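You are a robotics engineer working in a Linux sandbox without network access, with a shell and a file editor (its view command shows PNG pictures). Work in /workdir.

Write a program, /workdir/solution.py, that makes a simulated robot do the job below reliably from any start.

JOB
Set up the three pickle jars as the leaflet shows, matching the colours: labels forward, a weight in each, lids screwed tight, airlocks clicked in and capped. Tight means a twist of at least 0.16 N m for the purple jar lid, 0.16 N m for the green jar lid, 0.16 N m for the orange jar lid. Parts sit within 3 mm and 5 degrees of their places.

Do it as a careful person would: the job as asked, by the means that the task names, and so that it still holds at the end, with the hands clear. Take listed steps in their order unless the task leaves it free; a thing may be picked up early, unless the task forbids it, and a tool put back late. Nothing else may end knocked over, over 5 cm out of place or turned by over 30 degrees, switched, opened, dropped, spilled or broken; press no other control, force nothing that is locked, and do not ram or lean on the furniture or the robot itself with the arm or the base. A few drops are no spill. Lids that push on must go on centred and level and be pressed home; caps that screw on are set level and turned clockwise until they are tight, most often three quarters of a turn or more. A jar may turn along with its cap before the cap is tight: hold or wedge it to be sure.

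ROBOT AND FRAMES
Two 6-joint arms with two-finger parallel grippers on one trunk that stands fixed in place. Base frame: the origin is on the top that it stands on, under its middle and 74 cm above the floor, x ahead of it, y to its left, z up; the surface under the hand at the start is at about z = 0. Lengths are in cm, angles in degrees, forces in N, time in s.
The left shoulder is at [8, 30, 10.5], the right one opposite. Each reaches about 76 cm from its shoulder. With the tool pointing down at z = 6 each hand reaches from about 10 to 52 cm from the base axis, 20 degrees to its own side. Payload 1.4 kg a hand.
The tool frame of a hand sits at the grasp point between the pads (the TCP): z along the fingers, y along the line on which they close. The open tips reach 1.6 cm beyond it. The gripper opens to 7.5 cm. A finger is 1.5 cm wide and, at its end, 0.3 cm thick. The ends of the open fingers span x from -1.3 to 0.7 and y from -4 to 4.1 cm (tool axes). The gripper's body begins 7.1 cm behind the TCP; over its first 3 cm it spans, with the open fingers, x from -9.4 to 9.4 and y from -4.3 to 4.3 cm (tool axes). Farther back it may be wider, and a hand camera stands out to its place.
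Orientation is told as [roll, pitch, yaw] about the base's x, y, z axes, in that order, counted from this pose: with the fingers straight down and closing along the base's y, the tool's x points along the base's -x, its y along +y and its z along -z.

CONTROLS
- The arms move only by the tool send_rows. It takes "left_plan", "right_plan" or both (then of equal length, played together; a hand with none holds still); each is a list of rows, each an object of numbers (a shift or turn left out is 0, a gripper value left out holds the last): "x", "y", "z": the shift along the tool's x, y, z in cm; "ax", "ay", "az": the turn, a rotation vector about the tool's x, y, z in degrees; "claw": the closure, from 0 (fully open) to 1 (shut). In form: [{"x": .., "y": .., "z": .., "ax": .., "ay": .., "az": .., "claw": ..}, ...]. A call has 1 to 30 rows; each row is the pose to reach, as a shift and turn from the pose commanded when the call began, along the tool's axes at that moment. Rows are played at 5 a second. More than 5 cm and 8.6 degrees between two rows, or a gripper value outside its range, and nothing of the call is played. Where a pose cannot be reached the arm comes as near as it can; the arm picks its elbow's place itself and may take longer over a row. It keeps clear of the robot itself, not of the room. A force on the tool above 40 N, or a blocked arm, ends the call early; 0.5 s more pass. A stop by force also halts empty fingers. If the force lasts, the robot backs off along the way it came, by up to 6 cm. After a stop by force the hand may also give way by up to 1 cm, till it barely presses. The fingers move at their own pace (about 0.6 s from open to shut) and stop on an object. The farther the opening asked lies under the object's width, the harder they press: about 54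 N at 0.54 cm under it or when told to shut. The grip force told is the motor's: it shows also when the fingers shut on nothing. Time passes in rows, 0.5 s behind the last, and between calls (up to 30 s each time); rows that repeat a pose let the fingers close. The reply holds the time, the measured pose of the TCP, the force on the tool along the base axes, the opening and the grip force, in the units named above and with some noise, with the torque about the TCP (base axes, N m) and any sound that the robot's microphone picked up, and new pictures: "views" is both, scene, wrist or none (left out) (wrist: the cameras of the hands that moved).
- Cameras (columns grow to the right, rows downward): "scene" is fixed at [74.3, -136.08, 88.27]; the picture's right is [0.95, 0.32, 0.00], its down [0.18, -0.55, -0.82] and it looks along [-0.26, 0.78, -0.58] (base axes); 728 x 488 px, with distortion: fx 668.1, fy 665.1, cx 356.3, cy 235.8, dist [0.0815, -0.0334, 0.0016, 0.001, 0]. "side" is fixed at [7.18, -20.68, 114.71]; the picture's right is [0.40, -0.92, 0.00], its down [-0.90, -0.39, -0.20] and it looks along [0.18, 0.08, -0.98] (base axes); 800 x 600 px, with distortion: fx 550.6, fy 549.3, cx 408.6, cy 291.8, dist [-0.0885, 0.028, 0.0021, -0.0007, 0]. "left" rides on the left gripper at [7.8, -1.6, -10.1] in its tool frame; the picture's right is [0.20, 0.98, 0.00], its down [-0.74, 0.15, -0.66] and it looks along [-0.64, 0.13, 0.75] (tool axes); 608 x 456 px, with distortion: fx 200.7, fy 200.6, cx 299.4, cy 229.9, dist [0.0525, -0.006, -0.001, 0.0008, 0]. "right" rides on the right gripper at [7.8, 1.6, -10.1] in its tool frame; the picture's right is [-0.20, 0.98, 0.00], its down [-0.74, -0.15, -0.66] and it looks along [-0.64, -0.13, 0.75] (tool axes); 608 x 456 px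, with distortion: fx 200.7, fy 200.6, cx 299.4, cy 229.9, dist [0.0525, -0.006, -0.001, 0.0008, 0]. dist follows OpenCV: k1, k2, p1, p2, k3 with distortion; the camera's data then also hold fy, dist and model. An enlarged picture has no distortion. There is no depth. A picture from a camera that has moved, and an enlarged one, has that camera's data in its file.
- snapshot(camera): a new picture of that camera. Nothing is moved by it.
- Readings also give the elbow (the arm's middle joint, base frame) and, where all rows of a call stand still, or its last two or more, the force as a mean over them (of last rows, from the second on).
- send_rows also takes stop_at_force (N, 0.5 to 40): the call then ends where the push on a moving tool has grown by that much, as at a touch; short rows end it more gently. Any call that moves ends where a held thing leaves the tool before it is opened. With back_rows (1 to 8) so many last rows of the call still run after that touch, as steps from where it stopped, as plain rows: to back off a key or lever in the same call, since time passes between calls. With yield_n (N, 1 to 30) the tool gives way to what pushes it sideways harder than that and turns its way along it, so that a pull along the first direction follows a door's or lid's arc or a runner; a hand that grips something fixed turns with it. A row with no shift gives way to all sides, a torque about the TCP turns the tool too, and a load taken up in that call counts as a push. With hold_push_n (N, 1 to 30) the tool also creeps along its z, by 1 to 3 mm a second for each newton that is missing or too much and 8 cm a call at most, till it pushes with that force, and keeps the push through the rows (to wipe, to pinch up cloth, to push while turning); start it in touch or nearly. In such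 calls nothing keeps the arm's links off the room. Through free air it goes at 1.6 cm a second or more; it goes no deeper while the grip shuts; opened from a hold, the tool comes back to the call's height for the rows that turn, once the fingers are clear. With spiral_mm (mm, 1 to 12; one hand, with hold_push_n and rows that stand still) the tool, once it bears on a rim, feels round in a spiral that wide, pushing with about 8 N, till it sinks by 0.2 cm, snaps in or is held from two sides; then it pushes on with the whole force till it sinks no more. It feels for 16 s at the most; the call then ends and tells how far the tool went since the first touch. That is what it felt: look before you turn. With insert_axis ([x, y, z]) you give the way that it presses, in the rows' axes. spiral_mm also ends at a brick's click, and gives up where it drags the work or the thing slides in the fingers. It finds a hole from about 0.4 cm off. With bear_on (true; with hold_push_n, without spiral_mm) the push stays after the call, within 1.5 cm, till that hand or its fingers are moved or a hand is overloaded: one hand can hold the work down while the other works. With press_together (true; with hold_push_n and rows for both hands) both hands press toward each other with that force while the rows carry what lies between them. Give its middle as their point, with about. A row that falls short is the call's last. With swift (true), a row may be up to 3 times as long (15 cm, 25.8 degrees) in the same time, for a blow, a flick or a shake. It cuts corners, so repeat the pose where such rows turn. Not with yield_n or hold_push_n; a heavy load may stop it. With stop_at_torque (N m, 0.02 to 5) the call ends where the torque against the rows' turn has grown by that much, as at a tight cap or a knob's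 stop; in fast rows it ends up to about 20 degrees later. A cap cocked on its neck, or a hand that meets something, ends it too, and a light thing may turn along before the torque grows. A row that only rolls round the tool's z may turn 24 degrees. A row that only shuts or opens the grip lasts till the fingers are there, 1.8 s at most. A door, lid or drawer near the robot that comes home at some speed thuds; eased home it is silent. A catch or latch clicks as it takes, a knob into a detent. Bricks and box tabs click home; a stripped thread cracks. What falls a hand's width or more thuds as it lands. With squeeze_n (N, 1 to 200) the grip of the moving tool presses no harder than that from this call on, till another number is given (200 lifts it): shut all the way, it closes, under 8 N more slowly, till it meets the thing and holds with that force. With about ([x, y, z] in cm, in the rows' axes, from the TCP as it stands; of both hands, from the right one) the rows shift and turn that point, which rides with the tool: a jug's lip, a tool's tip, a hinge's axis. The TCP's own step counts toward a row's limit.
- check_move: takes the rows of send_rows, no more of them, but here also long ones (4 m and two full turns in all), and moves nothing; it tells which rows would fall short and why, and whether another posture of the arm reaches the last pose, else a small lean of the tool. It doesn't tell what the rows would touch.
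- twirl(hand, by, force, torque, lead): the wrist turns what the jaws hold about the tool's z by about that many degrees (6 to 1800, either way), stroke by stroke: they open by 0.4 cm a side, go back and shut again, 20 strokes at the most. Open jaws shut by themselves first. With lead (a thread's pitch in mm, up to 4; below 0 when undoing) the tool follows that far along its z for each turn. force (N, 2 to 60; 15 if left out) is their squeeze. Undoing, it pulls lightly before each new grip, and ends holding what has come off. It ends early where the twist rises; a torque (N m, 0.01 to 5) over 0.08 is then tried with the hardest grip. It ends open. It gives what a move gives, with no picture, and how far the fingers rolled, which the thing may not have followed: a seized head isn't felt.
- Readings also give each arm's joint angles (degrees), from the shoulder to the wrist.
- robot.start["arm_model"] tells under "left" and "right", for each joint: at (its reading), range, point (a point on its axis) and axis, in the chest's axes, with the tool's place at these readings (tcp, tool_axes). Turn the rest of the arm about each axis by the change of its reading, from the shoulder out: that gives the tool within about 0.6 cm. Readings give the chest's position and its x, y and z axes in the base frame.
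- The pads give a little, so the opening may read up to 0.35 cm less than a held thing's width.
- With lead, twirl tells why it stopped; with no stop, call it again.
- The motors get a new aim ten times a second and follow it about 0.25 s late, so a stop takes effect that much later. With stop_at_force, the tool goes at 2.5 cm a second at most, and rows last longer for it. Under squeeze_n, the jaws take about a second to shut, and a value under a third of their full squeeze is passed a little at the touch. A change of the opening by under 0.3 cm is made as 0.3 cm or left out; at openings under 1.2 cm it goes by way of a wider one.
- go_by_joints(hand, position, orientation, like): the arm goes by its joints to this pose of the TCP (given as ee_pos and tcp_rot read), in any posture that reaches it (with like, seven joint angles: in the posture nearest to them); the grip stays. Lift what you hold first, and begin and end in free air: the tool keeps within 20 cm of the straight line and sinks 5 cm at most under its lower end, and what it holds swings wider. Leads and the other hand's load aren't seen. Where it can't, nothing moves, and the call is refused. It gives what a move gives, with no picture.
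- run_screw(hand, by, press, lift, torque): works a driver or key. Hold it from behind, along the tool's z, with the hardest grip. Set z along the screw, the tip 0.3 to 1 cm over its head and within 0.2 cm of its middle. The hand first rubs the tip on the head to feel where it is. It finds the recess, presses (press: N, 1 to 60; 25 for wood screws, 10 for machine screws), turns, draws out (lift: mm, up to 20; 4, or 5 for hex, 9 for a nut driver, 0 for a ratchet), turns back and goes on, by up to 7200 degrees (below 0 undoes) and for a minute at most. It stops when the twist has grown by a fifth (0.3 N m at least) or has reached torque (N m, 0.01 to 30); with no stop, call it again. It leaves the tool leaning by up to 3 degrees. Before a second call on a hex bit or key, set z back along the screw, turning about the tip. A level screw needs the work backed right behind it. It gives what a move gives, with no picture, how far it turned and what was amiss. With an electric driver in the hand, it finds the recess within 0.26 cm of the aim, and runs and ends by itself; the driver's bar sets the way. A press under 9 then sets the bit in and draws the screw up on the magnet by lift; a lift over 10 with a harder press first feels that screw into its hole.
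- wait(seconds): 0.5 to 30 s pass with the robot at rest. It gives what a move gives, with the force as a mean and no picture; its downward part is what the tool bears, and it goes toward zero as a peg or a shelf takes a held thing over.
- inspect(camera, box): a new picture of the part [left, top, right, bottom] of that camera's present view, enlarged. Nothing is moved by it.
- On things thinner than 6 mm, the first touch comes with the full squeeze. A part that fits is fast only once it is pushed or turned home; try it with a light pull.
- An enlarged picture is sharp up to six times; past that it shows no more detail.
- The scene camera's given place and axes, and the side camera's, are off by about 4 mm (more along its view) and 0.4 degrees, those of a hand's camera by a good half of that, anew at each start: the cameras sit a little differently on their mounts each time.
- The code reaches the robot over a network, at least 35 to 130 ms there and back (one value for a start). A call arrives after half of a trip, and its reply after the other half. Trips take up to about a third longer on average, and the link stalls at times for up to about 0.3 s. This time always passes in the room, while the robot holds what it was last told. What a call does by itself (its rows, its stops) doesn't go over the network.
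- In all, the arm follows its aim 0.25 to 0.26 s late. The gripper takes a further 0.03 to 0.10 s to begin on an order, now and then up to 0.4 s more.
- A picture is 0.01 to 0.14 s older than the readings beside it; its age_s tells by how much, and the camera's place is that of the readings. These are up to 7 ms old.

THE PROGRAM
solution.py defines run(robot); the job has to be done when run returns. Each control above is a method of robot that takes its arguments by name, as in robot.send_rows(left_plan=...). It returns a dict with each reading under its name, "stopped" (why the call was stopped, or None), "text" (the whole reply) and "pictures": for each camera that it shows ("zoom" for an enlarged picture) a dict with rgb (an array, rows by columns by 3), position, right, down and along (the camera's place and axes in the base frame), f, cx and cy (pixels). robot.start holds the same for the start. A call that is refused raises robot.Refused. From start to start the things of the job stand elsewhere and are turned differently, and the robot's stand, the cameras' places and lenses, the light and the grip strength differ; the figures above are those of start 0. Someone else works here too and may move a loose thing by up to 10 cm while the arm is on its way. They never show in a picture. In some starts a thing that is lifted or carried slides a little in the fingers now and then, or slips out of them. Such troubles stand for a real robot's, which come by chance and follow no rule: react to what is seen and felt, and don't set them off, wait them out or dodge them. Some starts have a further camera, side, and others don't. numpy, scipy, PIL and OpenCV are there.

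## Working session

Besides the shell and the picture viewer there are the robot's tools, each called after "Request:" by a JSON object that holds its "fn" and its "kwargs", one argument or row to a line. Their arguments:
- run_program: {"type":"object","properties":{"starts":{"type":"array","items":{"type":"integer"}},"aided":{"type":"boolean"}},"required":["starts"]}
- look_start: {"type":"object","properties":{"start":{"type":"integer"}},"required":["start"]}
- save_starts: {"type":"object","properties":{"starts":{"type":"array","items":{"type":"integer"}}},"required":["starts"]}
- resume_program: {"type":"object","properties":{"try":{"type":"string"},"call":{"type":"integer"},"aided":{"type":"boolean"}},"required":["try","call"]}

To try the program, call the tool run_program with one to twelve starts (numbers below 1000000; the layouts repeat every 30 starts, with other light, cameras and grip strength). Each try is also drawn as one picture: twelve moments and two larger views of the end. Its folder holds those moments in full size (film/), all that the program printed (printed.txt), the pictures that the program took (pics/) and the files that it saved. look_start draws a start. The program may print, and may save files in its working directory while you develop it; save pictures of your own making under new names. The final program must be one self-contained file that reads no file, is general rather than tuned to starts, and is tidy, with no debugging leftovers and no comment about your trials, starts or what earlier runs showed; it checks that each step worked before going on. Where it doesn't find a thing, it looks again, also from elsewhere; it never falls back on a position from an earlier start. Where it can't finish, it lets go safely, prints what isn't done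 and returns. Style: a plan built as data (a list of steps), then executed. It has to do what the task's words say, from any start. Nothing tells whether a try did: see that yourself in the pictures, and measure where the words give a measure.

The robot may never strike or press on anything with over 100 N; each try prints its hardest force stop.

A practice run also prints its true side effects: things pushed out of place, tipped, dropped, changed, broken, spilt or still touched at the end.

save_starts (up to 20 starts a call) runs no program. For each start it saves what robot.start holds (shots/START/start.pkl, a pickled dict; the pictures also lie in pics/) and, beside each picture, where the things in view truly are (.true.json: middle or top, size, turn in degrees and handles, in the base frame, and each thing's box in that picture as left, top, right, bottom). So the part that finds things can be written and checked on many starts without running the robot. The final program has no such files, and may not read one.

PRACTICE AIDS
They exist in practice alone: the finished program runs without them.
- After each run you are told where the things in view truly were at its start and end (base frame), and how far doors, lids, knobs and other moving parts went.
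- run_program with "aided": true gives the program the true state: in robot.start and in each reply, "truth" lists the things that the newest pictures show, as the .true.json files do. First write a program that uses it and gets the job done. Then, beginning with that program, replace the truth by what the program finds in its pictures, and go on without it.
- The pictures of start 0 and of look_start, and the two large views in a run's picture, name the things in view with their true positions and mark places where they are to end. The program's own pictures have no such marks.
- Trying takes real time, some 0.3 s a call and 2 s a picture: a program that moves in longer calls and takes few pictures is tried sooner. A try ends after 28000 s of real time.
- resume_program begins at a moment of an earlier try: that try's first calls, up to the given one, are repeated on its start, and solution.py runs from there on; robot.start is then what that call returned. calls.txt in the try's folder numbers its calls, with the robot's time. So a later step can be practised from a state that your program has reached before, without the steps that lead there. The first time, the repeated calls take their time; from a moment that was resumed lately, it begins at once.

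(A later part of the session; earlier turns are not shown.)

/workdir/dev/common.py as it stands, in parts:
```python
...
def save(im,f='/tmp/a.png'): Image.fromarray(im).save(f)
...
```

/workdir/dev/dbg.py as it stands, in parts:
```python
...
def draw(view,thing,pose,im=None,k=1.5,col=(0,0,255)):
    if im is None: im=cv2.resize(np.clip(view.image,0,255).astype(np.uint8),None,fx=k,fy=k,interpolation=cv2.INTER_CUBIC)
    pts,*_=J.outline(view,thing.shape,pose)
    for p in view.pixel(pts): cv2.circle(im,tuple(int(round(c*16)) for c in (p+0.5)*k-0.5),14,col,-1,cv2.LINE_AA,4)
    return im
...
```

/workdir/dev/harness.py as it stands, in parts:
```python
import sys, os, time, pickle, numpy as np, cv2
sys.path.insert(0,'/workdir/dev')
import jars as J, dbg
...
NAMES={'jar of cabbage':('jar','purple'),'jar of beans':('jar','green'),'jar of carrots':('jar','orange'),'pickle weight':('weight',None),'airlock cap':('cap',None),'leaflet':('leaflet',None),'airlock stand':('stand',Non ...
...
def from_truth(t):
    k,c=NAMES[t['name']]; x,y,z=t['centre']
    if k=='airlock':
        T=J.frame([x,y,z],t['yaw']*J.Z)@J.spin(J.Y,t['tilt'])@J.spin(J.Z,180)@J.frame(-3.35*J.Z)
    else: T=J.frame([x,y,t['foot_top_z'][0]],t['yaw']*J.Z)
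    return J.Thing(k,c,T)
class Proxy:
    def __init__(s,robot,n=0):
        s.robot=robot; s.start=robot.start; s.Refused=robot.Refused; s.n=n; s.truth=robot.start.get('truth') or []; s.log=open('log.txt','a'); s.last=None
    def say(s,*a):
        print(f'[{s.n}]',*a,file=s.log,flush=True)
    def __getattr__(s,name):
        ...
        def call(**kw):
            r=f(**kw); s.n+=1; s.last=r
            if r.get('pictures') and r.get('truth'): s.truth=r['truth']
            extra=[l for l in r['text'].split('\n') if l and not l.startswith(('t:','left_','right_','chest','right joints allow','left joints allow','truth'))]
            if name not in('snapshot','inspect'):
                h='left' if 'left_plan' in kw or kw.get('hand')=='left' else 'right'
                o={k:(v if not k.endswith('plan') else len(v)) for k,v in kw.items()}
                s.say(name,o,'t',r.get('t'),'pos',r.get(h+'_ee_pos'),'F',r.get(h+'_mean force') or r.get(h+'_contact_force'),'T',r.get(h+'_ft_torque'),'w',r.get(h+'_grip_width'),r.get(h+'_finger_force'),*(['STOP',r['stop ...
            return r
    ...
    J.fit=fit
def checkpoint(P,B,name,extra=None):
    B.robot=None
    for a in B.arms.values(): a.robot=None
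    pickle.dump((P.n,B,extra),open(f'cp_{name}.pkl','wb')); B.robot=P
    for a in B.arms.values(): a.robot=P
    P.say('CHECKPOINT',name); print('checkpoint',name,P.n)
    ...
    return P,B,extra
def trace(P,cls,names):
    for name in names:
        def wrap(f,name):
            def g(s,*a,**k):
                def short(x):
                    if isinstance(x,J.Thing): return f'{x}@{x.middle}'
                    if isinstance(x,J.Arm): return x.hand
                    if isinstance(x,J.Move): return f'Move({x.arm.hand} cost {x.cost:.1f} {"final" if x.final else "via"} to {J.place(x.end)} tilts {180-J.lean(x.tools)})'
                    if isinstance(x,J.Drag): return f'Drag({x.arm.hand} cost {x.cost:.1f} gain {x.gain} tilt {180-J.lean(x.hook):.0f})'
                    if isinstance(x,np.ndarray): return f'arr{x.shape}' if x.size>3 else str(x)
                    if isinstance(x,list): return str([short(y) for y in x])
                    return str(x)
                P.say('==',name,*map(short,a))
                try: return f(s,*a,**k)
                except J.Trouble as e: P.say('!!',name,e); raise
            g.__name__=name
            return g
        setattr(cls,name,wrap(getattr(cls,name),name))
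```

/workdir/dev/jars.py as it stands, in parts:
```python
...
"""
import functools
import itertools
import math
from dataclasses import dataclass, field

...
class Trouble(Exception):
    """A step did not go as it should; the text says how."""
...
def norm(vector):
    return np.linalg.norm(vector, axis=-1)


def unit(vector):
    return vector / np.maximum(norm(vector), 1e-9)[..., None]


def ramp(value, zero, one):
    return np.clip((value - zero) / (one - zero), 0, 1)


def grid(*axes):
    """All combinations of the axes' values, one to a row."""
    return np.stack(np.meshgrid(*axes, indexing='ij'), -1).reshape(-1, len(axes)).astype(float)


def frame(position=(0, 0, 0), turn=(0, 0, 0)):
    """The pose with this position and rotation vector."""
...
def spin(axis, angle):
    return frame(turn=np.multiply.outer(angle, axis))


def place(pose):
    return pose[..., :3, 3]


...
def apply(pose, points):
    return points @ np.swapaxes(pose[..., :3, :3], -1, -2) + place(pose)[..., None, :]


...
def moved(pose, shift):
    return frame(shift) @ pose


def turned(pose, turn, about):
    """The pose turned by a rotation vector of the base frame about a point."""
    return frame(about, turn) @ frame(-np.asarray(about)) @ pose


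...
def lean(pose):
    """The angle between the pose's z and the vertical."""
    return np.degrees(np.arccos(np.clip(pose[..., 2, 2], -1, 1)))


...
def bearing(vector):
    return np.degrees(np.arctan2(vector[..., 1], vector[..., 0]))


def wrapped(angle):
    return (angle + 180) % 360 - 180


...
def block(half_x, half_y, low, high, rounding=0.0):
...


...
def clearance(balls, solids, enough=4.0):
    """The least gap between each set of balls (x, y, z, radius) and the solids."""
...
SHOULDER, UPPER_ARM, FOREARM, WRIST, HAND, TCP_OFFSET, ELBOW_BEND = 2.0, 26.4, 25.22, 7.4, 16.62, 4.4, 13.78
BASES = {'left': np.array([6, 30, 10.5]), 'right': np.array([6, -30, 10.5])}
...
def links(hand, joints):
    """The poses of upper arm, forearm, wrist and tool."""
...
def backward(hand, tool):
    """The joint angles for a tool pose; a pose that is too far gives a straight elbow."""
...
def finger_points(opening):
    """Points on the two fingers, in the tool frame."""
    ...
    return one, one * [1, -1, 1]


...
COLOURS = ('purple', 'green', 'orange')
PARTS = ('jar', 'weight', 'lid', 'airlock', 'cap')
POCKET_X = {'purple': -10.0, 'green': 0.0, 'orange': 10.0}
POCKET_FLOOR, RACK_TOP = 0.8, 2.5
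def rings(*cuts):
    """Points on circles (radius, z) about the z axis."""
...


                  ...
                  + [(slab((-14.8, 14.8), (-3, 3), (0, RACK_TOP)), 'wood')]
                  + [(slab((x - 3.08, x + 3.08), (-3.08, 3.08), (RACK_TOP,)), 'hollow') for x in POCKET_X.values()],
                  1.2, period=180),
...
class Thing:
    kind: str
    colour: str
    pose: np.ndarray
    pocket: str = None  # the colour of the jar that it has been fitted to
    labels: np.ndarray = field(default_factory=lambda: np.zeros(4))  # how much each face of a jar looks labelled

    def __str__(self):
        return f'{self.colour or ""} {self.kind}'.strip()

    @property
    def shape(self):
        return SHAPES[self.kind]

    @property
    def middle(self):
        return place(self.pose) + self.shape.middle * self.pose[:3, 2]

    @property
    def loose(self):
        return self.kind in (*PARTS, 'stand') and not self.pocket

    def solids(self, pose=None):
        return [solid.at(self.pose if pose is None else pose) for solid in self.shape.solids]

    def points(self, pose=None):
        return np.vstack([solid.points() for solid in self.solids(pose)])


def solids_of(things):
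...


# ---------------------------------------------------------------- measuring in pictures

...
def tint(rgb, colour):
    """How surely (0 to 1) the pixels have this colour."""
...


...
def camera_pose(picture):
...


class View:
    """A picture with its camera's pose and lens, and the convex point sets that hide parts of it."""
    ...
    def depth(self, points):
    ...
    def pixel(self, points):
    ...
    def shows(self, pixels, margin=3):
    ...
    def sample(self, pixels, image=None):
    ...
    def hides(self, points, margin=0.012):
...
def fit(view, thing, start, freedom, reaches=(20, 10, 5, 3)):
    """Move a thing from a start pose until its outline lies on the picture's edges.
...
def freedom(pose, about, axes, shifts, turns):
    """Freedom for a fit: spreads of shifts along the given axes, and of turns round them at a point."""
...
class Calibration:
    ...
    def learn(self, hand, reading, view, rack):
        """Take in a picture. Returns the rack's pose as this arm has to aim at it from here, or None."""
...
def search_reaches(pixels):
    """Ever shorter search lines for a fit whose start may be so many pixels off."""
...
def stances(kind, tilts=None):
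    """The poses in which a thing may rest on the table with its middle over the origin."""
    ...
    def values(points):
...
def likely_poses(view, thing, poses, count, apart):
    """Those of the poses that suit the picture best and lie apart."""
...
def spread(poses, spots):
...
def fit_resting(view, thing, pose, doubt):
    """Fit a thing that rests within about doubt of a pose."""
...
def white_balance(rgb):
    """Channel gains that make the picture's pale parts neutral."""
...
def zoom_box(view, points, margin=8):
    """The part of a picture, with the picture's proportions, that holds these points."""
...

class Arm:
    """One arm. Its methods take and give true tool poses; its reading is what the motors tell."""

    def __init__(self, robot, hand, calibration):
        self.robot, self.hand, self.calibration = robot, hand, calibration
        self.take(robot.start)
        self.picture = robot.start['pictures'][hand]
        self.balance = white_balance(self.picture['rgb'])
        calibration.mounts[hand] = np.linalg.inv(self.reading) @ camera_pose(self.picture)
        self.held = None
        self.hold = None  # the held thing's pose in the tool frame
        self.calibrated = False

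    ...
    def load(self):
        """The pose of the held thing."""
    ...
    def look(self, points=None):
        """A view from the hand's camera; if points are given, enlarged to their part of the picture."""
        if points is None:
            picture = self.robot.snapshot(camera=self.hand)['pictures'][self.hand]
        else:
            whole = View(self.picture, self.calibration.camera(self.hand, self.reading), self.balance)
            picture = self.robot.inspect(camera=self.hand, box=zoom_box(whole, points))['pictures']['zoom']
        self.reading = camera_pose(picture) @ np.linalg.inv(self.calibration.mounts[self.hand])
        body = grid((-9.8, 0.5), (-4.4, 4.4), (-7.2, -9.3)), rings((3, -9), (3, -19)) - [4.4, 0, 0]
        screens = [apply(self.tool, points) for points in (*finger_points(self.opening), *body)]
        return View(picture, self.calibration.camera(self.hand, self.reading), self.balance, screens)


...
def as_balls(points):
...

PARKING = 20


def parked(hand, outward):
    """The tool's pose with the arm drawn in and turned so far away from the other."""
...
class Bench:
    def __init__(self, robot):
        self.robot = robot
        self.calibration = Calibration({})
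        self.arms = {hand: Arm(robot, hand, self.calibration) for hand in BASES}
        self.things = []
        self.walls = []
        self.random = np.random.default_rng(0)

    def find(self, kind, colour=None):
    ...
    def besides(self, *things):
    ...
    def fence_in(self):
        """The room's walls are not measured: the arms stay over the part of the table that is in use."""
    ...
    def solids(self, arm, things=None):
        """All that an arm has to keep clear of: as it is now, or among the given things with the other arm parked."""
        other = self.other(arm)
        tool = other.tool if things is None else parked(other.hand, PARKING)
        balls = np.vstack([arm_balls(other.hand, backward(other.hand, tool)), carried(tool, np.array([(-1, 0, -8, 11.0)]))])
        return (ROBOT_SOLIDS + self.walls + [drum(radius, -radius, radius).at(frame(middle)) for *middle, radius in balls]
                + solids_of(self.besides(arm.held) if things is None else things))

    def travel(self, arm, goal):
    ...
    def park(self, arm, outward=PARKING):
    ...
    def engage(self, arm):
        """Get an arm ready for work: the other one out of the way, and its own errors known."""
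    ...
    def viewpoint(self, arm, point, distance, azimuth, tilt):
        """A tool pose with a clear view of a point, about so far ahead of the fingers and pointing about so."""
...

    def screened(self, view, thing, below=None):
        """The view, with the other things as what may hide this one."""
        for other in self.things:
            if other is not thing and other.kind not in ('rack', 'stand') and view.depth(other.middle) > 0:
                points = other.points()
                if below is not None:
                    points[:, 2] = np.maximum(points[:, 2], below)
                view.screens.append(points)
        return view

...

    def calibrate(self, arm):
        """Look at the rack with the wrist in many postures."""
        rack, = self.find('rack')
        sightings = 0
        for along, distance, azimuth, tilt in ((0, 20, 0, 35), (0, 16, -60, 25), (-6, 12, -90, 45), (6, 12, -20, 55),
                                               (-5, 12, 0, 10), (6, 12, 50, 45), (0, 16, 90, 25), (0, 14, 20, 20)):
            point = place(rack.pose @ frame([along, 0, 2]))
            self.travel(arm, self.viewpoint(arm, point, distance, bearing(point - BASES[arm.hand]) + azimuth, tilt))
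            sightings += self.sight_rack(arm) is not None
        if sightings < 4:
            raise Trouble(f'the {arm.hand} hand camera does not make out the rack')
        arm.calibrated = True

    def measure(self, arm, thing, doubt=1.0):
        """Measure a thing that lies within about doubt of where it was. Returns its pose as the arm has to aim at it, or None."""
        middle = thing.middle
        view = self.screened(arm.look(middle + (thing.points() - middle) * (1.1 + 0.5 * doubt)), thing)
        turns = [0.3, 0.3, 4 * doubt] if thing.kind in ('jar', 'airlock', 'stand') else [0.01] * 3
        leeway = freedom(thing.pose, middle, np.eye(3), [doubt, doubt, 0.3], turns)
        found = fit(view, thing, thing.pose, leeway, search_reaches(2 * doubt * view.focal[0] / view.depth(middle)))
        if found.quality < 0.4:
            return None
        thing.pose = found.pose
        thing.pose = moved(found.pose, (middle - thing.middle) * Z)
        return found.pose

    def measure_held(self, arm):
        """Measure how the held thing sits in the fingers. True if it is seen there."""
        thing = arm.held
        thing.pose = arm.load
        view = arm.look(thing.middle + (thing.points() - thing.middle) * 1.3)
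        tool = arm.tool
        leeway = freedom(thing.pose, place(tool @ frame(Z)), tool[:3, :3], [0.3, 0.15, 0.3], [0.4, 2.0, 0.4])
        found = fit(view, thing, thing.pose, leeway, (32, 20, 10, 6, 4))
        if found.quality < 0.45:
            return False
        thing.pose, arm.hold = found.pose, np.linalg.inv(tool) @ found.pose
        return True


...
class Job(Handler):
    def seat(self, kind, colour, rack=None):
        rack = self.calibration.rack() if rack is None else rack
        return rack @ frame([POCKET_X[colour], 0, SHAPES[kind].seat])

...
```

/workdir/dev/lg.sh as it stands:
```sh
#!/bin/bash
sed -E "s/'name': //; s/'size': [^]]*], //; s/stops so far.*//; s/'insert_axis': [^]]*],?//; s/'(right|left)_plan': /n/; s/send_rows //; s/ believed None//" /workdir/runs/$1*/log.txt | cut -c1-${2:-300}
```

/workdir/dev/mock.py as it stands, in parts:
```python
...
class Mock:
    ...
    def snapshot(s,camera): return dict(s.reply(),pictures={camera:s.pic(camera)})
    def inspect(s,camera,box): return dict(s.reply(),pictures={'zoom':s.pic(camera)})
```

```bash
cd /workdir && python - <<'E'
s=open('/workdir/src/e_finding.py').read()
s=s.rstrip('\n')+'''


def face_colours(view, pose, xs, y, zs):
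    """The colours on a patch of a thing's front face, and how clearly (0 to 1) the view shows them."""
    points = apply(pose, grid(xs, (y,), zs))
    pixels = view.pixel(points)
    seen = view.shows(pixels) & ~view.hides(points) & (view.depth(points) > 1)
    square_on = unit(points.mean(0) - place(view.pose)) @ pose[:3, 1]
    return view.sample(pixels[:, None])[seen], ramp(square_on, 0.2, 0.55) * ramp(seen.mean(), 0.3, 0.9)


def jar_labels(view, jar, pose):
    """For each face of a jar, from the front round to the left: above 0 if it looks labelled, below if not."""
    faces = [face_colours(view, pose @ spin(Z, angle), np.linspace(-1.5, 1.5, 9), -2.8, np.linspace(3.7, 5.3, 5))
             for angle in (0, 90, 180, 270)]
    return np.array([clarity and clarity * (1 - 2 * ramp(tint(colours, jar.colour).mean(), 0.1, 0.5))
                     for colours, clarity in faces])


def rack_labels(view, pose):
    """For the rack's front and back and each pocket along it, how much the label there has each colour."""
    labels = np.zeros((2, 3, 3))
    for side, pocket in itertools.product(range(2), range(3)):
        colours, clarity = face_colours(view, pose @ spin(Z, 180 * side), POCKETS[pocket] + np.linspace(-3, 3, 25), -4.5,
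                                        np.linspace(0.6, 1.9, 6))
        labels[side, pocket] = [clarity and clarity * tint(colours, colour).mean() for colour in COLOURS]
    return labels


'''
open('/workdir/src/e_finding.py','w').write(s)
s=open('/workdir/src/c_things.py').read()
s=s.replace("POCKET_X = {'purple': -10.0, 'green': 0.0, 'orange': 10.0}","POCKETS = (-10.0, 0.0, 10.0)").replace("POCKET_X.values()","POCKETS")
s=s.replace("    labels: np.ndarray = field(default_factory=lambda: np.zeros(4))  # how much each face of a jar looks labelled\n","    labels: np.ndarray = 0.0  # what the pictures so far have shown of labels on its faces\n")
open('/workdir/src/c_things.py','w').write(s)
s=open('/workdir/src/a_geometry.py').read()
s=s.replace("dataclass, field","dataclass")
open('/workdir/src/a_geometry.py','w').write(s)
s=open('/workdir/src/k_job.py').read()
s=s.replace("POCKET_X[colour]","self.pockets[colour]")
open('/workdir/src/k_job.py','w').write(s)

s=open('/workdir/src/f_arm.py').read()
s=s.replace('''class Arm:
''','''class FixedCamera:
    def __init__(self, robot, name):
        self.robot, self.name = robot, name
        self.picture = robot.start['pictures'][name]
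        self.balance = white_balance(self.picture['rgb'])
        self.pose = camera_pose(self.picture)

    def look(self, points=None):
        """A view; if points are given, enlarged to their part of the picture."""
        if points is None:
            picture = self.robot.snapshot(camera=self.name)['pictures'][self.name]
        else:
            box = zoom_box(View(self.picture, self.pose, self.balance), points)
            picture = self.robot.inspect(camera=self.name, box=box)['pictures']['zoom']
        return View(picture, self.pose, self.balance)


class Arm:
''')
s=s.replace('''        body = grid((-9.8, 0.5), (-4.4, 4.4), (-7.2, -9.3)), rings((3, -9), (3, -19)) - [4.4, 0, 0]
        screens = [apply(self.tool, points) for points in (*finger_points(self.opening), *body)]
        return View(picture, self.calibration.camera(self.hand, self.reading), self.balance, screens)
''','''        return View(picture, self.calibration.camera(self.hand, self.reading), self.balance)

    def screens(self):
        """Convex point sets that make up the arm."""
        upper, fore, wrist, _ = links(self.hand, backward(self.hand, self.tool))
        hand = (*finger_points(self.opening), grid((-9.8, 0.5), (-4.4, 4.4), (-7.2, -9.3)), rings((3, -9), (3, -19)) - 4.4 * X)
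        return [apply(self.tool, points) for points in hand] + [
            apply(wrist, grid((-9, 3), (-3, 3), (-2, 10))), apply(fore, rings((3.5, -3), (3.5, FOREARM + 3))),
            apply(upper, rings((4, -3), (4, UPPER_ARM + 3))), BASES[self.hand] + rings((5, -10.5), (5, 3))]
''')
open('/workdir/src/f_arm.py','w').write(s)

s=open('/workdir/src/h_bench.py').read()
a=s.index('    def screened('); b=s.index('    def calibrate(')
s=s[:a]+'''    def view(self, eye, thing, points=None):
        """A view of a thing from an arm or a fixed camera, with all that may hide the thing as its screens."""
        view = eye.look(points)
        view.screens = [rings((4.5, 0), (4.5, 6))] + [screen for arm in self.arms.values() for screen in arm.screens()]
        for arm in self.arms.values():
            if arm.held:
                arm.held.pose = arm.load
        for other in self.besides(thing):
            if other.kind not in ('rack', 'stand') or thing.kind == 'stand':
                points = other.points()
                view.screens.append(np.maximum(points, [-np.inf, -np.inf, RACK_TOP]) if other.pocket else points)
        return view

    def sight_rack(self, arm):
        """The rack's pose as the arm has to aim at it from here, or None; each sighting improves the calibration."""
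        rack, = self.find('rack')
        view = self.view(arm, rack)
        local = self.calibration.learn(arm.hand, arm.reading, view, rack)
        rack.pose = self.calibration.rack()
        if local is not None:
            view.pose = self.calibration.camera(arm.hand, arm.reading)
            rack.labels = rack.labels + rack_labels(view, local)
        return local

'''+s[b:]
a=s.index('    def measure('); b=s.index('    def measure_held(')
s=s[:a]+'''    def measure(self, eye, thing, doubt=1.0):
        """Measure a thing that lies within about doubt of where it was. Returns its pose as it is seen, or None."""
        middle = thing.middle
        view = self.view(eye, thing, middle + (thing.points() - middle) + doubt * np.sign(thing.points() - middle))
        found = fit_resting(view, thing, thing.pose, doubt)
        if found.quality < SURE[thing.kind] + 0.1 and doubt > 0.5:
            turns = np.arange(-45, 46, 15) if thing.shape.period > 1 or lean(thing.pose) > 30 else np.zeros(1)
            shifts = grid(*2 * [doubt * np.linspace(-2.5, 2.5, 15)], (0,))
            wider = locate(view, thing, spread(turned(thing.pose, np.outer(turns, Z), middle), shifts), 4, 1.0)
            found = max(found, wider or found, key=lambda found: found.quality)
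        if found.quality < SURE[thing.kind] - 0.05 or found.in_sight < 0.25:
            return None
        if thing.kind == 'jar':
            thing.labels = thing.labels + jar_labels(view, thing, found.pose)
        thing.pose = found.pose
        thing.pose = moved(found.pose, (middle - thing.middle) * Z)
        return found.pose

'''+s[b:]
s=s.replace('''        view = arm.look(thing.middle + (thing.points() - thing.middle) * 1.3)
        tool = arm.tool''','''        view = arm.look(thing.middle + (thing.points() - thing.middle) * 1.3)
        view.screens, tool = arm.screens()[:4], arm.tool''')
s=s.replace("PARKING = 20\n","PARKING = 20\n# The quality of a fit from which a thing counts as seen.\nSURE = {'jar': 0.45, 'weight': 0.55, 'lid': 0.5, 'airlock': 0.42, 'cap': 0.55, 'rack': 0.55, 'stand': 0.65, 'leaflet': 0.7}\n")
s=s.replace("        self.walls = []\n","        self.walls = []\n        self.unseen = []  # solids that stand in for things not found yet\n")
s=s.replace("ROBOT_SOLIDS + self.walls + [drum","ROBOT_SOLIDS + self.walls + self.unseen + [drum")
open('/workdir/src/h_bench.py','w').write(s)
E
cat > src/i_finder.py <<'E'
# ---------------------------------------------------------------- finding the things

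def table_spots(step):
    """Spots of the table's plane about as far out as the arms reach."""
    spots = grid(np.arange(-8, 95, step), np.arange(-115, 115, step), (0,))
    return spots[np.min([norm(spots - base) for base in BASES.values()], 0) < 88]


WANTED = [(kind, colour) for kind in ('jar', 'lid', 'airlock') for colour in COLOURS] + 3 * [('weight', None), ('cap', None)]


class Finder(Bench):
    def __init__(self, robot):
        super().__init__(robot)
        self.cameras = [FixedCamera(robot, name) for name in ('side', 'scene') if name in robot.start['pictures']]
        self.pockets = {}  # each colour's x along the rack

    def missing(self):
        return list((collections.Counter(WANTED) - collections.Counter((thing.kind, thing.colour) for thing in self.things)))

    def places(self, kind):
        """The poses among which a thing is sought."""
        if kind == 'rack':
            spots = table_spots(2)
            return spread(stances(kind), spots[(spots[:, 0] > 10) & (norm(spots) < 80)])
        spots = table_spots({'leaflet': 3, 'stand': 1.5}.get(kind, 0.8))
        spots = spots[norm(spots - place(self.calibration.rack())) < 70]
        if kind == 'leaflet':
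            poses = spread(stances(kind), spots)
            from_rack = place(poses) - place(self.calibration.rack())
            return poses[(norm(from_rack) > 20) & ((unit(from_rack) * poses[:, :3, 1]).sum(1) > 0.75)]
        return spread(stances(kind)[::2 if kind in PARTS else 1], spots)

    def seek_large(self, kind, eyes):
        """Find the rack, the leaflet or the stand, unless it is known."""
        if self.find(kind):
            return
        thing = Thing(kind, None, np.eye(4))
        fits = [locate(self.view(eye, thing), thing, self.places(kind), 8, 5 if kind == 'leaflet' else 3) for eye in eyes]
        fits = [found for found in fits if found and found.quality > SURE[kind] and found.in_sight > 0.45]
        if fits:
            thing.pose = max(fits, key=lambda found: found.quality * found.in_sight ** 0.3).pose
            self.things.append(thing)
            if kind == 'rack':
                self.calibration.state[-3:] = *place(thing.pose)[:2], bearing(thing.pose[:3, 0])

    def identify(self, eye, colour, pose):
        """Enlarge a place where a part of this colour (None: white) seems to be. Returns the part, or None."""
        kinds = [kind for kind, wanted in dict.fromkeys(WANTED) if wanted == colour]
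        view = self.view(eye, Thing(kinds[0], colour, pose), pose[:3, 3] + grid((-4.5, 4.5), (-4.5, 4.5), (0, 9 if colour else 2)))
        spots = place(pose) * [1, 1, 0] + grid(*2 * [np.arange(-4, 4.1, 0.4)], (0,))
        choices = []
        for kind in kinds:
            thing = Thing(kind, colour, pose)
            found = locate(view, thing, spread(stances(kind), spots), 5 if kind == 'airlock' else 2, 1.0)
            if kind == 'airlock' and not (found and found.quality > SURE[kind] + 0.1):
                upright = locate(view, thing, spread(stances(kind, (0, 25, 50, 180)), spots[::2] + POCKET_FLOOR * Z), 4, 1.0)
                found = max(filter(None, (found, upright)), key=lambda found: found.quality, default=None)
            if found and found.in_sight > 0.45:
                thing.pose = found.pose
                knob = 0.5 * (found.by_piece[1] - 0.4) if kind == 'weight' else 0
                choices.append((found.quality - SURE[kind] + knob, thing))
        merit, thing = max(choices, key=lambda choice: choice[0], default=(0, None))
        if merit <= 0 or clearance(as_balls(thing.middle), solids_of(self.besides(*self.find('rack')))) < 0.5:
            return None
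        if thing.kind == 'jar':
            thing.labels = jar_labels(view, thing, thing.pose)
        return thing

    def seek_parts(self, eye):
        """Find those of the missing parts that this eye sees."""
        tried = []
        for kind, colour in self.missing():
            if (kind, colour) not in self.missing():
                continue
            sought = Thing(kind, colour, np.eye(4))
            for pose, _ in likely_poses(self.view(eye, sought), sought, self.places(kind), 3 if colour else 10, 5):
                spot = pose @ frame(sought.shape.middle * Z)
                if (kind, colour) in self.missing() and not any(old == colour and norm(at - place(spot)) < 2.5 for old, at in tried):
                    tried.append((colour, place(spot)))
                    thing = self.identify(eye, colour, frame(place(spot) * [1, 1, 0]))
                    if thing and (thing.kind, colour) in self.missing():
                        self.things.append(thing)

    def align(self, camera):
        """Correct a fixed camera's pose, so that it sees the rack where the arm does."""
        rack, = self.find('rack')
        view = self.view(camera, rack, rack.points() + 3 * np.sign(rack.points() - rack.middle))
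        leeway = freedom(rack.pose, place(camera.pose), camera.pose[:3, :3], [0.6, 0.6, 0.7], [0.4] * 3)
        found = fit(view, rack, rack.pose, leeway, search_reaches(3 * view.focal[0] / view.depth(rack.middle)))
        if found.quality > 0.45 and found.in_sight > 0.3:
            rack.labels = rack.labels + rack_labels(view, found.pose)
            camera.pose = rack.pose @ np.linalg.inv(found.pose) @ camera.pose

    def poses_to_search_from(self):
        """Move the arms to one pose after another, and give the eyes that have a new view each time."""
        yield self.cameras
        for hand, outward in itertools.product(('right', 'left'), (60, -20, PARKING)):
            with contextlib.suppress(Trouble):
                self.park(self.arms[hand], outward)
                yield self.cameras + [self.arms[hand]] * self.arms[hand].calibrated
        for arm in (self.arms['right'], self.arms['left']):
            for distance, heading in itertools.product((45, 22, 65), range(-60, 91, 30)):
                spot = BASES[arm.hand] * [1, 1, 0] + distance * spin(Z, heading if arm.hand == 'right' else -heading)[:3, 0]
                if clearance(as_balls(spot + Z), self.walls + solids_of(self.find('leaflet'))) > 3:
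                    with contextlib.suppress(Trouble):
                        self.engage(arm)
                        self.travel(arm, self.viewpoint(arm, spot, 22, bearing(spot - BASES[arm.hand]), 10))
                        yield [arm]

    def search(self):
        """Look from ever new places until no part is missing."""
        for eyes in self.poses_to_search_from():
            self.seek_large('stand', eyes)
            for eye in eyes:
                self.seek_parts(eye)
            height = max((7.6 if kind == 'airlock' else 9.6 if kind == 'jar' else 2.5 for kind, _ in self.missing()), default=0)
            self.unseen = [block(200, 200, 0, height)] if height else []
            if not self.missing():
                return
        self.unseen = []
        raise Trouble('not found: ' + ', '.join(str(Thing(*wanted, None)) for wanted in self.missing()))

    def read_rack(self):
        """Turn the rack's frame so that its labels are in front, and tell the pockets by their colours."""
        rack, = self.find('rack')
        arm = self.arms['right']
        for side in (0, 180, None):
            readings = sorted(((rack.labels[face, range(3), order].sum(), face, order)
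                               for face in range(2) for order in itertools.permutations(range(3))), reverse=True)
            if readings[0][0] > readings[1][0] + 0.25:
                break
            if side is None:
                raise Trouble("the rack's labels cannot be made out")
            with contextlib.suppress(Trouble):
                self.travel(arm, self.viewpoint(arm, place(rack.pose @ spin(Z, side) @ frame([0, -4.5, 1])), 14,
                                                bearing(rack.pose[:3, 1]) + side, 30))
                self.sight_rack(arm)
        _, face, order = readings[0]
        self.calibration.state[-1] += 180 * face
        rack.pose, rack.labels = self.calibration.rack(), np.roll(rack.labels, face, 0)
        self.pockets = {COLOURS[colour]: x for colour, x in zip(order, POCKETS)}

    def survey(self):
        """Find everything, and learn the errors of the right arm and the fixed cameras."""
        self.unseen = [block(200, 200, 0, 9.6)]
        for outward in (None, PARKING, 50, -20):
            for arm in self.arms.values() if outward else ():
                with contextlib.suppress(Trouble):
                    self.park(arm, outward)
            self.seek_large('rack', self.cameras)
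            if self.find('rack'):
                self.seek_large('leaflet', self.cameras)
                if not self.find('leaflet'):
                    self.seek_large('leaflet', self.arms.values())
            if self.find('leaflet'):
                break
        else:
            raise Trouble('the rack and the leaflet are not both in sight')
        self.fence_in()
        self.engage(self.arms['right'])
        self.read_rack()
        self.park(self.arms['right'])
        for camera in self.cameras:
            self.align(camera)
        self.search()
        self.fence_in()

    def look_for(self, thing):
        pass

    def review(self):
        pass


E
sed -i 's/^import functools$/import collections\nimport contextlib\nimport functools/' src/a_geometry.py; dev/build.sh
cat > dev/survey_dev.py <<'E'
from harness import *
from jars import *
import jars
def hook_locate(P):
    os.makedirs('locs',exist_ok=True); ol=jars.locate; cnt=[0]
    def locate(view,thing,poses,count,apart):
        f=ol(view,thing,poses,count,apart); cnt[0]+=1
        if f:
            mid=place(f.pose@frame(thing.shape.middle*Z))
            ts=[t for t in P.all if t['name'] in NAMES]; t=min(ts,key=lambda t:norm(np.array(t['centre'][:2])-mid[:2])) if ts else None
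            d=norm(np.array(t['centre'][:2])-mid[:2]) if t else 99
            P.say('  locate',thing,'q %.2f vis %.2f'%(f.quality,f.in_sight),np.array(f.by_piece),'at',mid,'lean %.0f'%lean(f.pose),'| true:',t['name'] if d<4 else '-','%.1f'%d)
            if thing.kind in PARTS:
                im=dbg.draw(view,thing,f.pose,k=1); Image.fromarray(im).resize((400,300)).save(f'locs/{P.n:04d}_{cnt[0]:03d}_{thing.kind}.jpg',quality=88)
                fn=f'locs/{P.n:04d}.pkl'
                if not os.path.exists(fn):
                    v=View.__new__(View); v.__dict__.update(view.__dict__); v.image=np.clip(view.image,0,255).round().astype(np.uint8)
                    pickle.dump((v,thing.colour,place(poses).mean(0),t if d<4 else None),open(fn,'wb'))
        return f
    jars.locate=locate
def report(P,B):
    out=[]; used=set()
    for th in B.things:
        c=[t for t in P.all if NAMES.get(t['name'])==(th.kind,th.colour)]
        if not c: continue
        t=min(c,key=lambda t:norm(np.array(t['centre'])-th.middle)); T=from_truth(t)
        e=(th.middle-T.middle); line=f'{th} err {e}'
        bad=norm(e[:2])>1.6
        if th.kind=='jar':
            k=int(np.argmax(th.labels)); yaw=wrapped(bearing((th.pose@spin(Z,90*k))[:3,0])-t['yaw']); line+=f' labels {th.labels} yaw err {yaw:.0f}'; bad|=abs(yaw)>8 and np.sort(th.labels)[-1]-np.sort(th.labels)[-2]>0.5
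        if th.kind=='airlock':
            a=np.degrees(np.arccos(np.clip(th.pose[:3,2]@T.pose[:3,2],-1,1))); line+=f' axis err {a:.0f}'; bad|=a>12
        P.say(line,'BAD' if bad else '')
        if bad: out.append(line)
    print('calls',P.n,'pockets',B.pockets,'rack',B.calibration.state[-3:],'stand',len(B.find('stand')),'BAD',out)
E
python - <<'E'
s=open('/workdir/dev/harness.py').read()
s=s.replace("s.last=None\n","s.last=None; s.all=list(s.truth)\n",1)
s=s.replace("s.truth=r['truth']\n","s.truth=r['truth']; s.all=s.truth+[t for t in s.all if not any(u['name']==t['name'] and (np.linalg.norm(np.subtract(u['centre'],t['centre']))<1 or t['name'] not in('pickle weight','airlock cap')) for u in s.truth)]\n")
open('/workdir/dev/harness.py','w').write(s)
E
cat > solution.py <<'E'
import sys; sys.path.insert(0,'/workdir/dev')
from survey_dev import *
def run(robot):
    P=Proxy(robot); hook_locate(P); trace(P,Job,['seek_large','seek_parts','identify','park','calibrate','align','read_rack']); B=Job(P)
    try: B.survey()
    except Trouble as e: print('TROUBLE',e)
    report(P,B); checkpoint(P,B,'survey')
E
python - <<'E'
s=open('/workdir/dev/harness.py').read()
a=s.index('def checkpoint'); b=s.index('def trace')
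s=s[:a]+'''def link(B,P):
    B.robot=P
    for a in [*B.arms.values(),*getattr(B,'cameras',[])]: a.robot=P
def checkpoint(P,B,name,extra=None):
    link(B,None); pickle.dump((P.n,B,extra),open(f'cp_{name}.pkl','wb')); link(B,P)
    P.say('CHECKPOINT',name)
def restore(robot,path):
    n,B,extra=pickle.load(open(path,'rb')); P=Proxy(robot,n); link(B,P)
    return P,B,extra
'''+s[b:]
s=s.replace("if isinstance(x,J.Arm): return x.hand","if isinstance(x,J.Arm): return x.hand\n                    if isinstance(x,J.FixedCamera): return x.name\n                    if isinstance(x,np.ndarray) and x.shape==(4,4): return str(J.place(x))")
open('/workdir/dev/harness.py','w').write(s)
E
```

```text
(no output)
```

Request:
{"fn": "run_program", "kwargs": {
  "starts": [0,19],
  "aided": true
}}

```text
start 0: the program ran to its end; ended at 74 s after 74 calls; force stops 0; side effects: none; picture: runs/017_start0/film.png
truly, at the start (base frame, cm): jar of cabbage middle [8.0, 10.7, 4.7], turned 140.0 degrees; pickle weight middle [53.6, -46.8, 1.2], turned 169.0 degrees; airlock cap middle [63.4, -26.2, 0.8], turned 118.0 degrees; jar of beans middle [15.3, -13.6, 4.7], turned 51.0 degrees; pickle weight middle [38.0, -55.8, 1.2], turned -143.0 degrees; airlock cap middle [41.7, -39.0, 0.8], turned -31.0 degrees; jar of carrots middle [27.1, -27.2, 4.7], turned -179.0 degrees; pickle weight middle [63.5, -63.9, 1.2], turned 16.0 degrees; airlock cap middle [32.8, -49.0, 0.8], turned 42.0 degrees; purple jar lid middle [39.6, -5.2, 1.2], turned -95.0 degrees; purple airlock middle [70.7, -60.4, 1.5], turned -75.0 degrees; green jar lid middle [7.3, -6.1, 1.2], turned -118.0 degrees; green airlock middle [53.1, -20.4, 1.5], turned -85.0 degrees; orange jar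 lid middle [26.4, -3.7, 1.2], turned -146.0 degrees; orange airlock middle [76.5, -48.5, 1.5], turned -142.0 degrees; leaflet middle [67.4, -5.4, 13.3], turned -55.0 degrees
truly, at the end (base frame, cm): jar of cabbage middle [8.0, 10.7, 4.7], turned 140.0 degrees; pickle weight middle [53.6, -46.8, 1.2], turned 169.0 degrees; airlock cap middle [63.4, -26.2, 0.8], turned 118.0 degrees; jar of beans middle [15.3, -13.6, 4.7], turned 51.0 degrees; pickle weight middle [38.0, -55.8, 1.2], turned -143.0 degrees; airlock cap middle [41.7, -39.0, 0.8], turned -31.0 degrees; jar of carrots middle [27.1, -27.2, 4.7], turned -179.0 degrees; pickle weight middle [63.5, -63.9, 1.2], turned 16.0 degrees; airlock cap middle [32.8, -49.0, 0.8], turned 42.0 degrees; purple jar lid middle [39.6, -5.2, 1.2], turned -95.0 degrees; purple airlock middle [70.7, -60.4, 1.5], turned -75.0 degrees; green jar lid middle [7.3, -6.1, 1.2], turned -118.0 degrees; green airlock middle [53.1, -20.4, 1.5], turned -85.0 degrees; orange jar lid middle [26.4, -3.7, 1.2], turned -146.0 degrees; orange airlock middle [76.5, -48.5, 1.5], turned -142.0 degrees
calls 74 pockets {'purple': -10.0, 'green': 0.0, 'orange': 10.0} rack [ 41.19 -23.3  314.69] stand 1 BAD []

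start 19: the program ran to its end; ended at 245 s after 175 calls; force stops 0; side effects: none; picture: runs/017_start19/film.png
truly, at the start (base frame, cm): jar of cabbage middle [27.6, 12.2, 4.7], turned -156.0 degrees; pickle weight middle [34.0, -46.0, 1.2], turned -119.0 degrees; airlock cap middle [28.2, -22.5, 0.8], turned -136.0 degrees; jar of beans middle [41.3, 4.0, 4.7], turned 171.0 degrees; pickle weight middle [49.9, -37.9, 1.2], turned 172.0 degrees; airlock cap middle [40.1, -51.1, 0.8], turned 60.0 degrees; jar of carrots middle [24.3, -14.6, 4.7], turned -74.0 degrees; pickle weight middle [55.7, -44.9, 1.2], turned -132.0 degrees; airlock cap middle [50.0, -49.0, 0.8], turned -172.0 degrees; purple jar lid middle [16.9, 6.1, 1.2], turned -60.0 degrees; purple airlock middle [38.4, -24.6, 1.5], turned 115.0 degrees; green jar lid middle [14.7, -9.4, 1.2], turned 115.0 degrees; green airlock middle [39.5, -4.6, 1.5], turned -49.0 degrees; orange jar lid middle [6.7, 14.3, 1.2], turned 114.0 degrees; orange airlock middle [40.8, -15.9, 4.2], turned -24.0 degrees; leaflet middle [49.9, 22.9, 13.3], turned -44.0 degrees
truly, at the end (base frame, cm): jar of cabbage middle [27.6, 12.2, 4.7], turned -156.0 degrees; pickle weight middle [34.0, -46.0, 1.2], turned -119.0 degrees; airlock cap middle [28.2, -22.5, 0.8], turned -136.0 degrees; jar of beans middle [41.3, 4.0, 4.7], turned 171.0 degrees; pickle weight middle [49.9, -37.9, 1.2], turned 172.0 degrees; airlock cap middle [40.1, -51.1, 0.8], turned 60.0 degrees; jar of carrots middle [24.3, -14.6, 4.7], turned -74.0 degrees; pickle weight middle [55.7, -44.9, 1.2], turned -132.0 degrees; airlock cap middle [50.0, -49.0, 0.8], turned -172.0 degrees; purple jar lid middle [16.9,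 6.1, 1.2], turned -60.0 degrees; purple airlock middle [38.4, -24.6, 1.5], turned 115.0 degrees; green jar lid middle [14.7, -9.4, 1.2], turned 115.0 degrees; green airlock middle [39.5, -4.6, 1.5], turned -49.0 degrees; orange jar lid middle [6.7, 14.3, 1.2], turned 114.0 degrees; orange airlock middle [40.8, -15.9, 4.2], turned -24.0 degrees; leaflet middle [49.9, 22.9, 13.3], turned -44.0 degrees
calls 175 pockets {'purple': -10.0, 'green': 0.0, 'orange': 10.0} rack [ 32.57  -9.02 314.92] stand 1 BAD ['orange jar err [ 1.55 12.77 -0.04] labels [0. 0. 0. 0.] yaw err 119', 'orange airlock err [-2.07  2.08 -0.96] axis err 58']
```

```bash
cd /workdir; dev/lg.sh 017_start0 170 | grep -v '{n\|== park' | cut -c1-150 | tail -95 | grep -v identify
```

```text
[43]   locate green jar q 0.06 vis 1.00 [0.11 0.02 0.02] at [ 51.7  -18.39   4.  ] lean 0 | true: green airlock 2.5
[43]   locate green lid q 0.04 vis 1.00 [0.08 0.02 0.  ] at [ 56.34 -18.83   1.2 ] lean 0 | true: green airlock 3.6
[43]   locate green airlock q 0.62 vis 1.00 [0.69 0.42 0.77 0.02 0.73 0.86] at [ 53.89 -20.45   1.46] lean 88 | true: green airlock 0.8
[45]   locate orange jar q 0.05 vis 1.00 [0.02 0.1  0.  ] at [ 76.98 -46.8    4.  ] lean 0 | true: orange airlock 1.8
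[45]   locate orange lid q 0.08 vis 1.00 [0.09 0.09 0.02] at [ 78.2  -50.21   1.2 ] lean 0 | true: orange airlock 2.4
[45]   locate orange airlock q 0.66 vis 1.00 [0.81 0.8  0.68 0.66 0.18 0.88] at [ 77.18 -48.73   1.48] lean 90 | true: orange airlock 0.7
[47]   locate weight q 0.66 vis 1.00 [0.66 0.  ] at [ 64.45 -26.37   1.  ] lean 0 | true: airlock cap 1.1
[47]   locate cap q 0.83 vis 1.00 [0.92 0.71] at [ 64.1  -26.34   0.82] lean 0 | true: airlock cap 0.7
[48]   locate weight q 0.24 vis 0.49 [0.24 0.  ] at [-0.32 30.33  1.  ] lean 0 | true: - 21.3
[48]   locate cap q 0.24 vis 0.49 [0.21 0.26] at [-0.32 29.97  0.8 ] lean 0 | true: - 21.0
[49]   locate weight q 0.13 vis 1.00 [0.13 0.  ] at [-9.01 21.78  1.  ] lean 0 | true: - 20.3
[49]   locate cap q 0.12 vis 1.00 [0.11 0.13] at [-8.46 21.98  0.8 ] lean 0 | true: - 20.0
[50]   locate weight q 0.18 vis 0.70 [0.18 0.  ] at [  1.6  -23.38   1.  ] lean 0 | true: - 16.8
[50]   locate cap q 0.13 vis 0.68 [0.11 0.15] at [  1.7  -23.43   0.8 ] lean 0 | true: - 16.8
[51]   locate weight q 0.82 vis 1.00 [0.82 0.  ] at [ 54.33 -46.86   0.98] lean 0 | true: pickle weight 0.7
[51]   locate cap q 0.61 vis 1.00 [0.6  0.63] at [ 53.99 -46.65   0.83] lean 0 | true: pickle weight 0.4
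[52]   locate weight q 0.16 vis 1.00 [0.16 0.  ] at [ 39.03 -19.16   1.  ] lean 0 | true: - 14.0
[52]   locate cap q 0.11 vis 1.00 [0.19 0.  ] at [ 38.83 -19.15   0.8 ] lean 0 | true: - 14.0
[53]   locate weight q 0.84 vis 1.00 [0.84 0.  ] at [ 64.17 -64.01   0.99] lean 0 | true: pickle weight 0.7
[53]   locate cap q 0.58 vis 1.00 [0.59 0.57] at [ 63.79 -63.71   0.81] lean 0 | true: pickle weight 0.4
[54]   locate weight q 0.16 vis 1.00 [0.16 0.  ] at [ 39.02 -19.16   1.  ] lean 0 | true: - 14.0
[54]   locate cap q 0.11 vis 1.00 [0.2 0. ] at [ 38.82 -19.15   0.8 ] lean 0 | true: - 14.0
[55]   locate weight q 0.23 vis 0.54 [0.23 0.  ] at [  4.16 -42.45   1.  ] lean 0 | true: - 27.5
[55]   locate cap q 0.20 vis 0.50 [0.2  0.19] at [  3.81 -41.87   0.8 ] lean 0 | true: - 27.5
[56]   locate weight q 0.28 vis 1.00 [0.28 0.  ] at [ 44.64 -27.73   1.  ] lean 0 | true: - 11.2
[56]   locate cap q 0.16 vis 1.00 [0.24 0.04] at [ 44.54 -27.64   0.8 ] lean 0 | true: - 11.2
[58]   locate weight q 0.20 vis 1.00 [0.2 0. ] at [-8.1  9.8  1. ] lean 0 | true: - 16.1
[58]   locate cap q 0.17 vis 1.00 [0.18 0.16] at [-7.95  9.45  0.8 ] lean 0 | true: - 16.0
[59]   locate weight q 0.22 vis 0.59 [0.22 0.  ] at [  4.67 -42.99   1.  ] lean 0 | true: - 27.4
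[59]   locate cap q 0.17 vis 0.60 [0.18 0.16] at [  4.95 -43.06   0.8 ] lean 0 | true: - 27.2
[60]   locate weight q 0.33 vis 0.40 [0.33 0.  ] at [  2.88 -41.16   1.  ] lean 0 | true: - 28.0
[60]   locate cap q 0.26 vis 0.40 [0.3  0.22] at [  2.95 -41.03   0.8 ] lean 0 | true: - 27.8
[61]   locate weight q 0.15 vis 1.00 [0.15 0.  ] at [ 7.73 17.92  1.  ] lean 0 | true: - 7.2
[61]   locate cap q 0.14 vis 1.00 [0.17 0.11] at [ 7.48 17.72  0.8 ] lean 0 | true: - 7.0
[61] == seek_parts scene
[64]   locate weight q 0.26 vis 1.00 [0.32 0.  ] at [ 17.   -63.07   1.  ] lean 0 | true: - 21.2
[64]   locate cap q 0.21 vis 1.00 [0.31 0.08] at [ 16.94 -62.95   0.79] lean 0 | true: - 21.1
[65]   locate weight q 0.64 vis 1.00 [0.59 0.87] at [ 38.75 -55.73   0.97] lean 0 | true: pickle weight 0.8
[65]   locate cap q 0.41 vis 1.00 [0.41 0.4 ] at [ 39.08 -56.48   0.82] lean 0 | true: pickle weight 1.3
[67]   locate weight q 0.48 vis 1.00 [0.58 0.1 ] at [ 42.27 -38.26   1.01] lean 0 | true: airlock cap 0.9
[67]   locate cap q 0.78 vis 1.00 [0.92 0.59] at [ 42.53 -39.08   0.8 ] lean 0 | true: airlock cap 0.8
[68]   locate weight q 0.49 vis 1.00 [0.59 0.07] at [ 33.29 -48.28   1.03] lean 0 | true: airlock cap 0.9
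[68]   locate cap q 0.77 vis 1.00 [0.93 0.56] at [ 33.62 -48.99   0.8 ] lean 0 | true: airlock cap 0.8
[70] == seek_large stand ['side', 'scene', 'right']
[70] == seek_parts side
[72]   locate purple jar q 0.43 vis 1.00 [0.27 0.58 0.53] at [ 9.27 10.95  3.91] lean 1 | true: jar of cabbage 1.3
[72]   locate purple lid q 0.23 vis 1.00 [0.34 0.16 0.1 ] at [ 9.77 12.32  1.21] lean 0 | true: jar of cabbage 2.4
[72]   locate purple airlock q 0.22 vis 1.00 [0.   0.   0.21 0.17 0.1  0.4 ] at [ 8.87 13.2   1.49] lean 87 | true: jar of cabbage 2.6
[72]   locate purple airlock q 0.33 vis 1.00 [0.   0.   0.28 0.04 0.05 0.55] at [ 8.31 11.71  4.17] lean 174 | true: jar of cabbage 1.1
[72] == seek_parts scene
[74]   locate purple jar q 0.55 vis 0.97 [0.33 0.67 0.83] at [ 9.18 10.78  3.95] lean 0 | true: jar of cabbage 1.2
[74]   locate purple lid q 0.19 vis 1.00 [0.25 0.15 0.11] at [ 7.6  14.63  1.22] lean 0 | true: jar of cabbage 3.9
[74]   locate purple airlock q 0.30 vis 1.00 [0.17 0.17 0.08 0.08 0.11 0.6 ] at [10.17 13.    1.49] lean 91 | true: jar of cabbage 3.2
[74]   locate purple airlock q 0.37 vis 1.00 [0.   0.   0.26 0.18 0.17 0.58] at [ 5.83 15.3   3.18] lean 51 | true: - 5.1
[74] == seek_parts right
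[74] leaflet err [ 0.32 -0.36  0.07] 
[74] stand err [ 0.85  0.06 -0.  ] 
[74] purple lid err [ 0.91  0.01 -0.08] 
[74] purple airlock err [ 0.59 -0.19 -0.02] axis err 2 
[74] green jar err [ 1.03  0.33 -0.18] labels [0. 0. 0. 0.] yaw err -0 
[74] orange lid err [ 0.99  0.08 -0.06] 
[74] orange jar err [ 0.9   0.22 -0.13] labels [0. 0. 0. 0.] yaw err -91 
[74] green lid err [ 1.11  0.23 -0.05] 
[74] green airlock err [ 0.79 -0.05 -0.04] axis err 3 
[74] orange airlock err [ 0.68 -0.23 -0.02] axis err 1 
[74] cap err [ 0.7  -0.14  0.02] 
[74] weight err [ 0.73 -0.06 -0.02] 
[74] weight err [ 0.67 -0.11 -0.01] 
[74] weight err [ 0.75  0.07 -0.03] 
[74] cap err [ 0.83 -0.08 -0.  ] 
[74] cap err [0.82 0.01 0.  ] 
[74] purple jar err [ 1.18  0.08 -0.05] labels [-1.    0.    0.   -0.13] yaw err -2 
[74] CHECKPOINT survey
```

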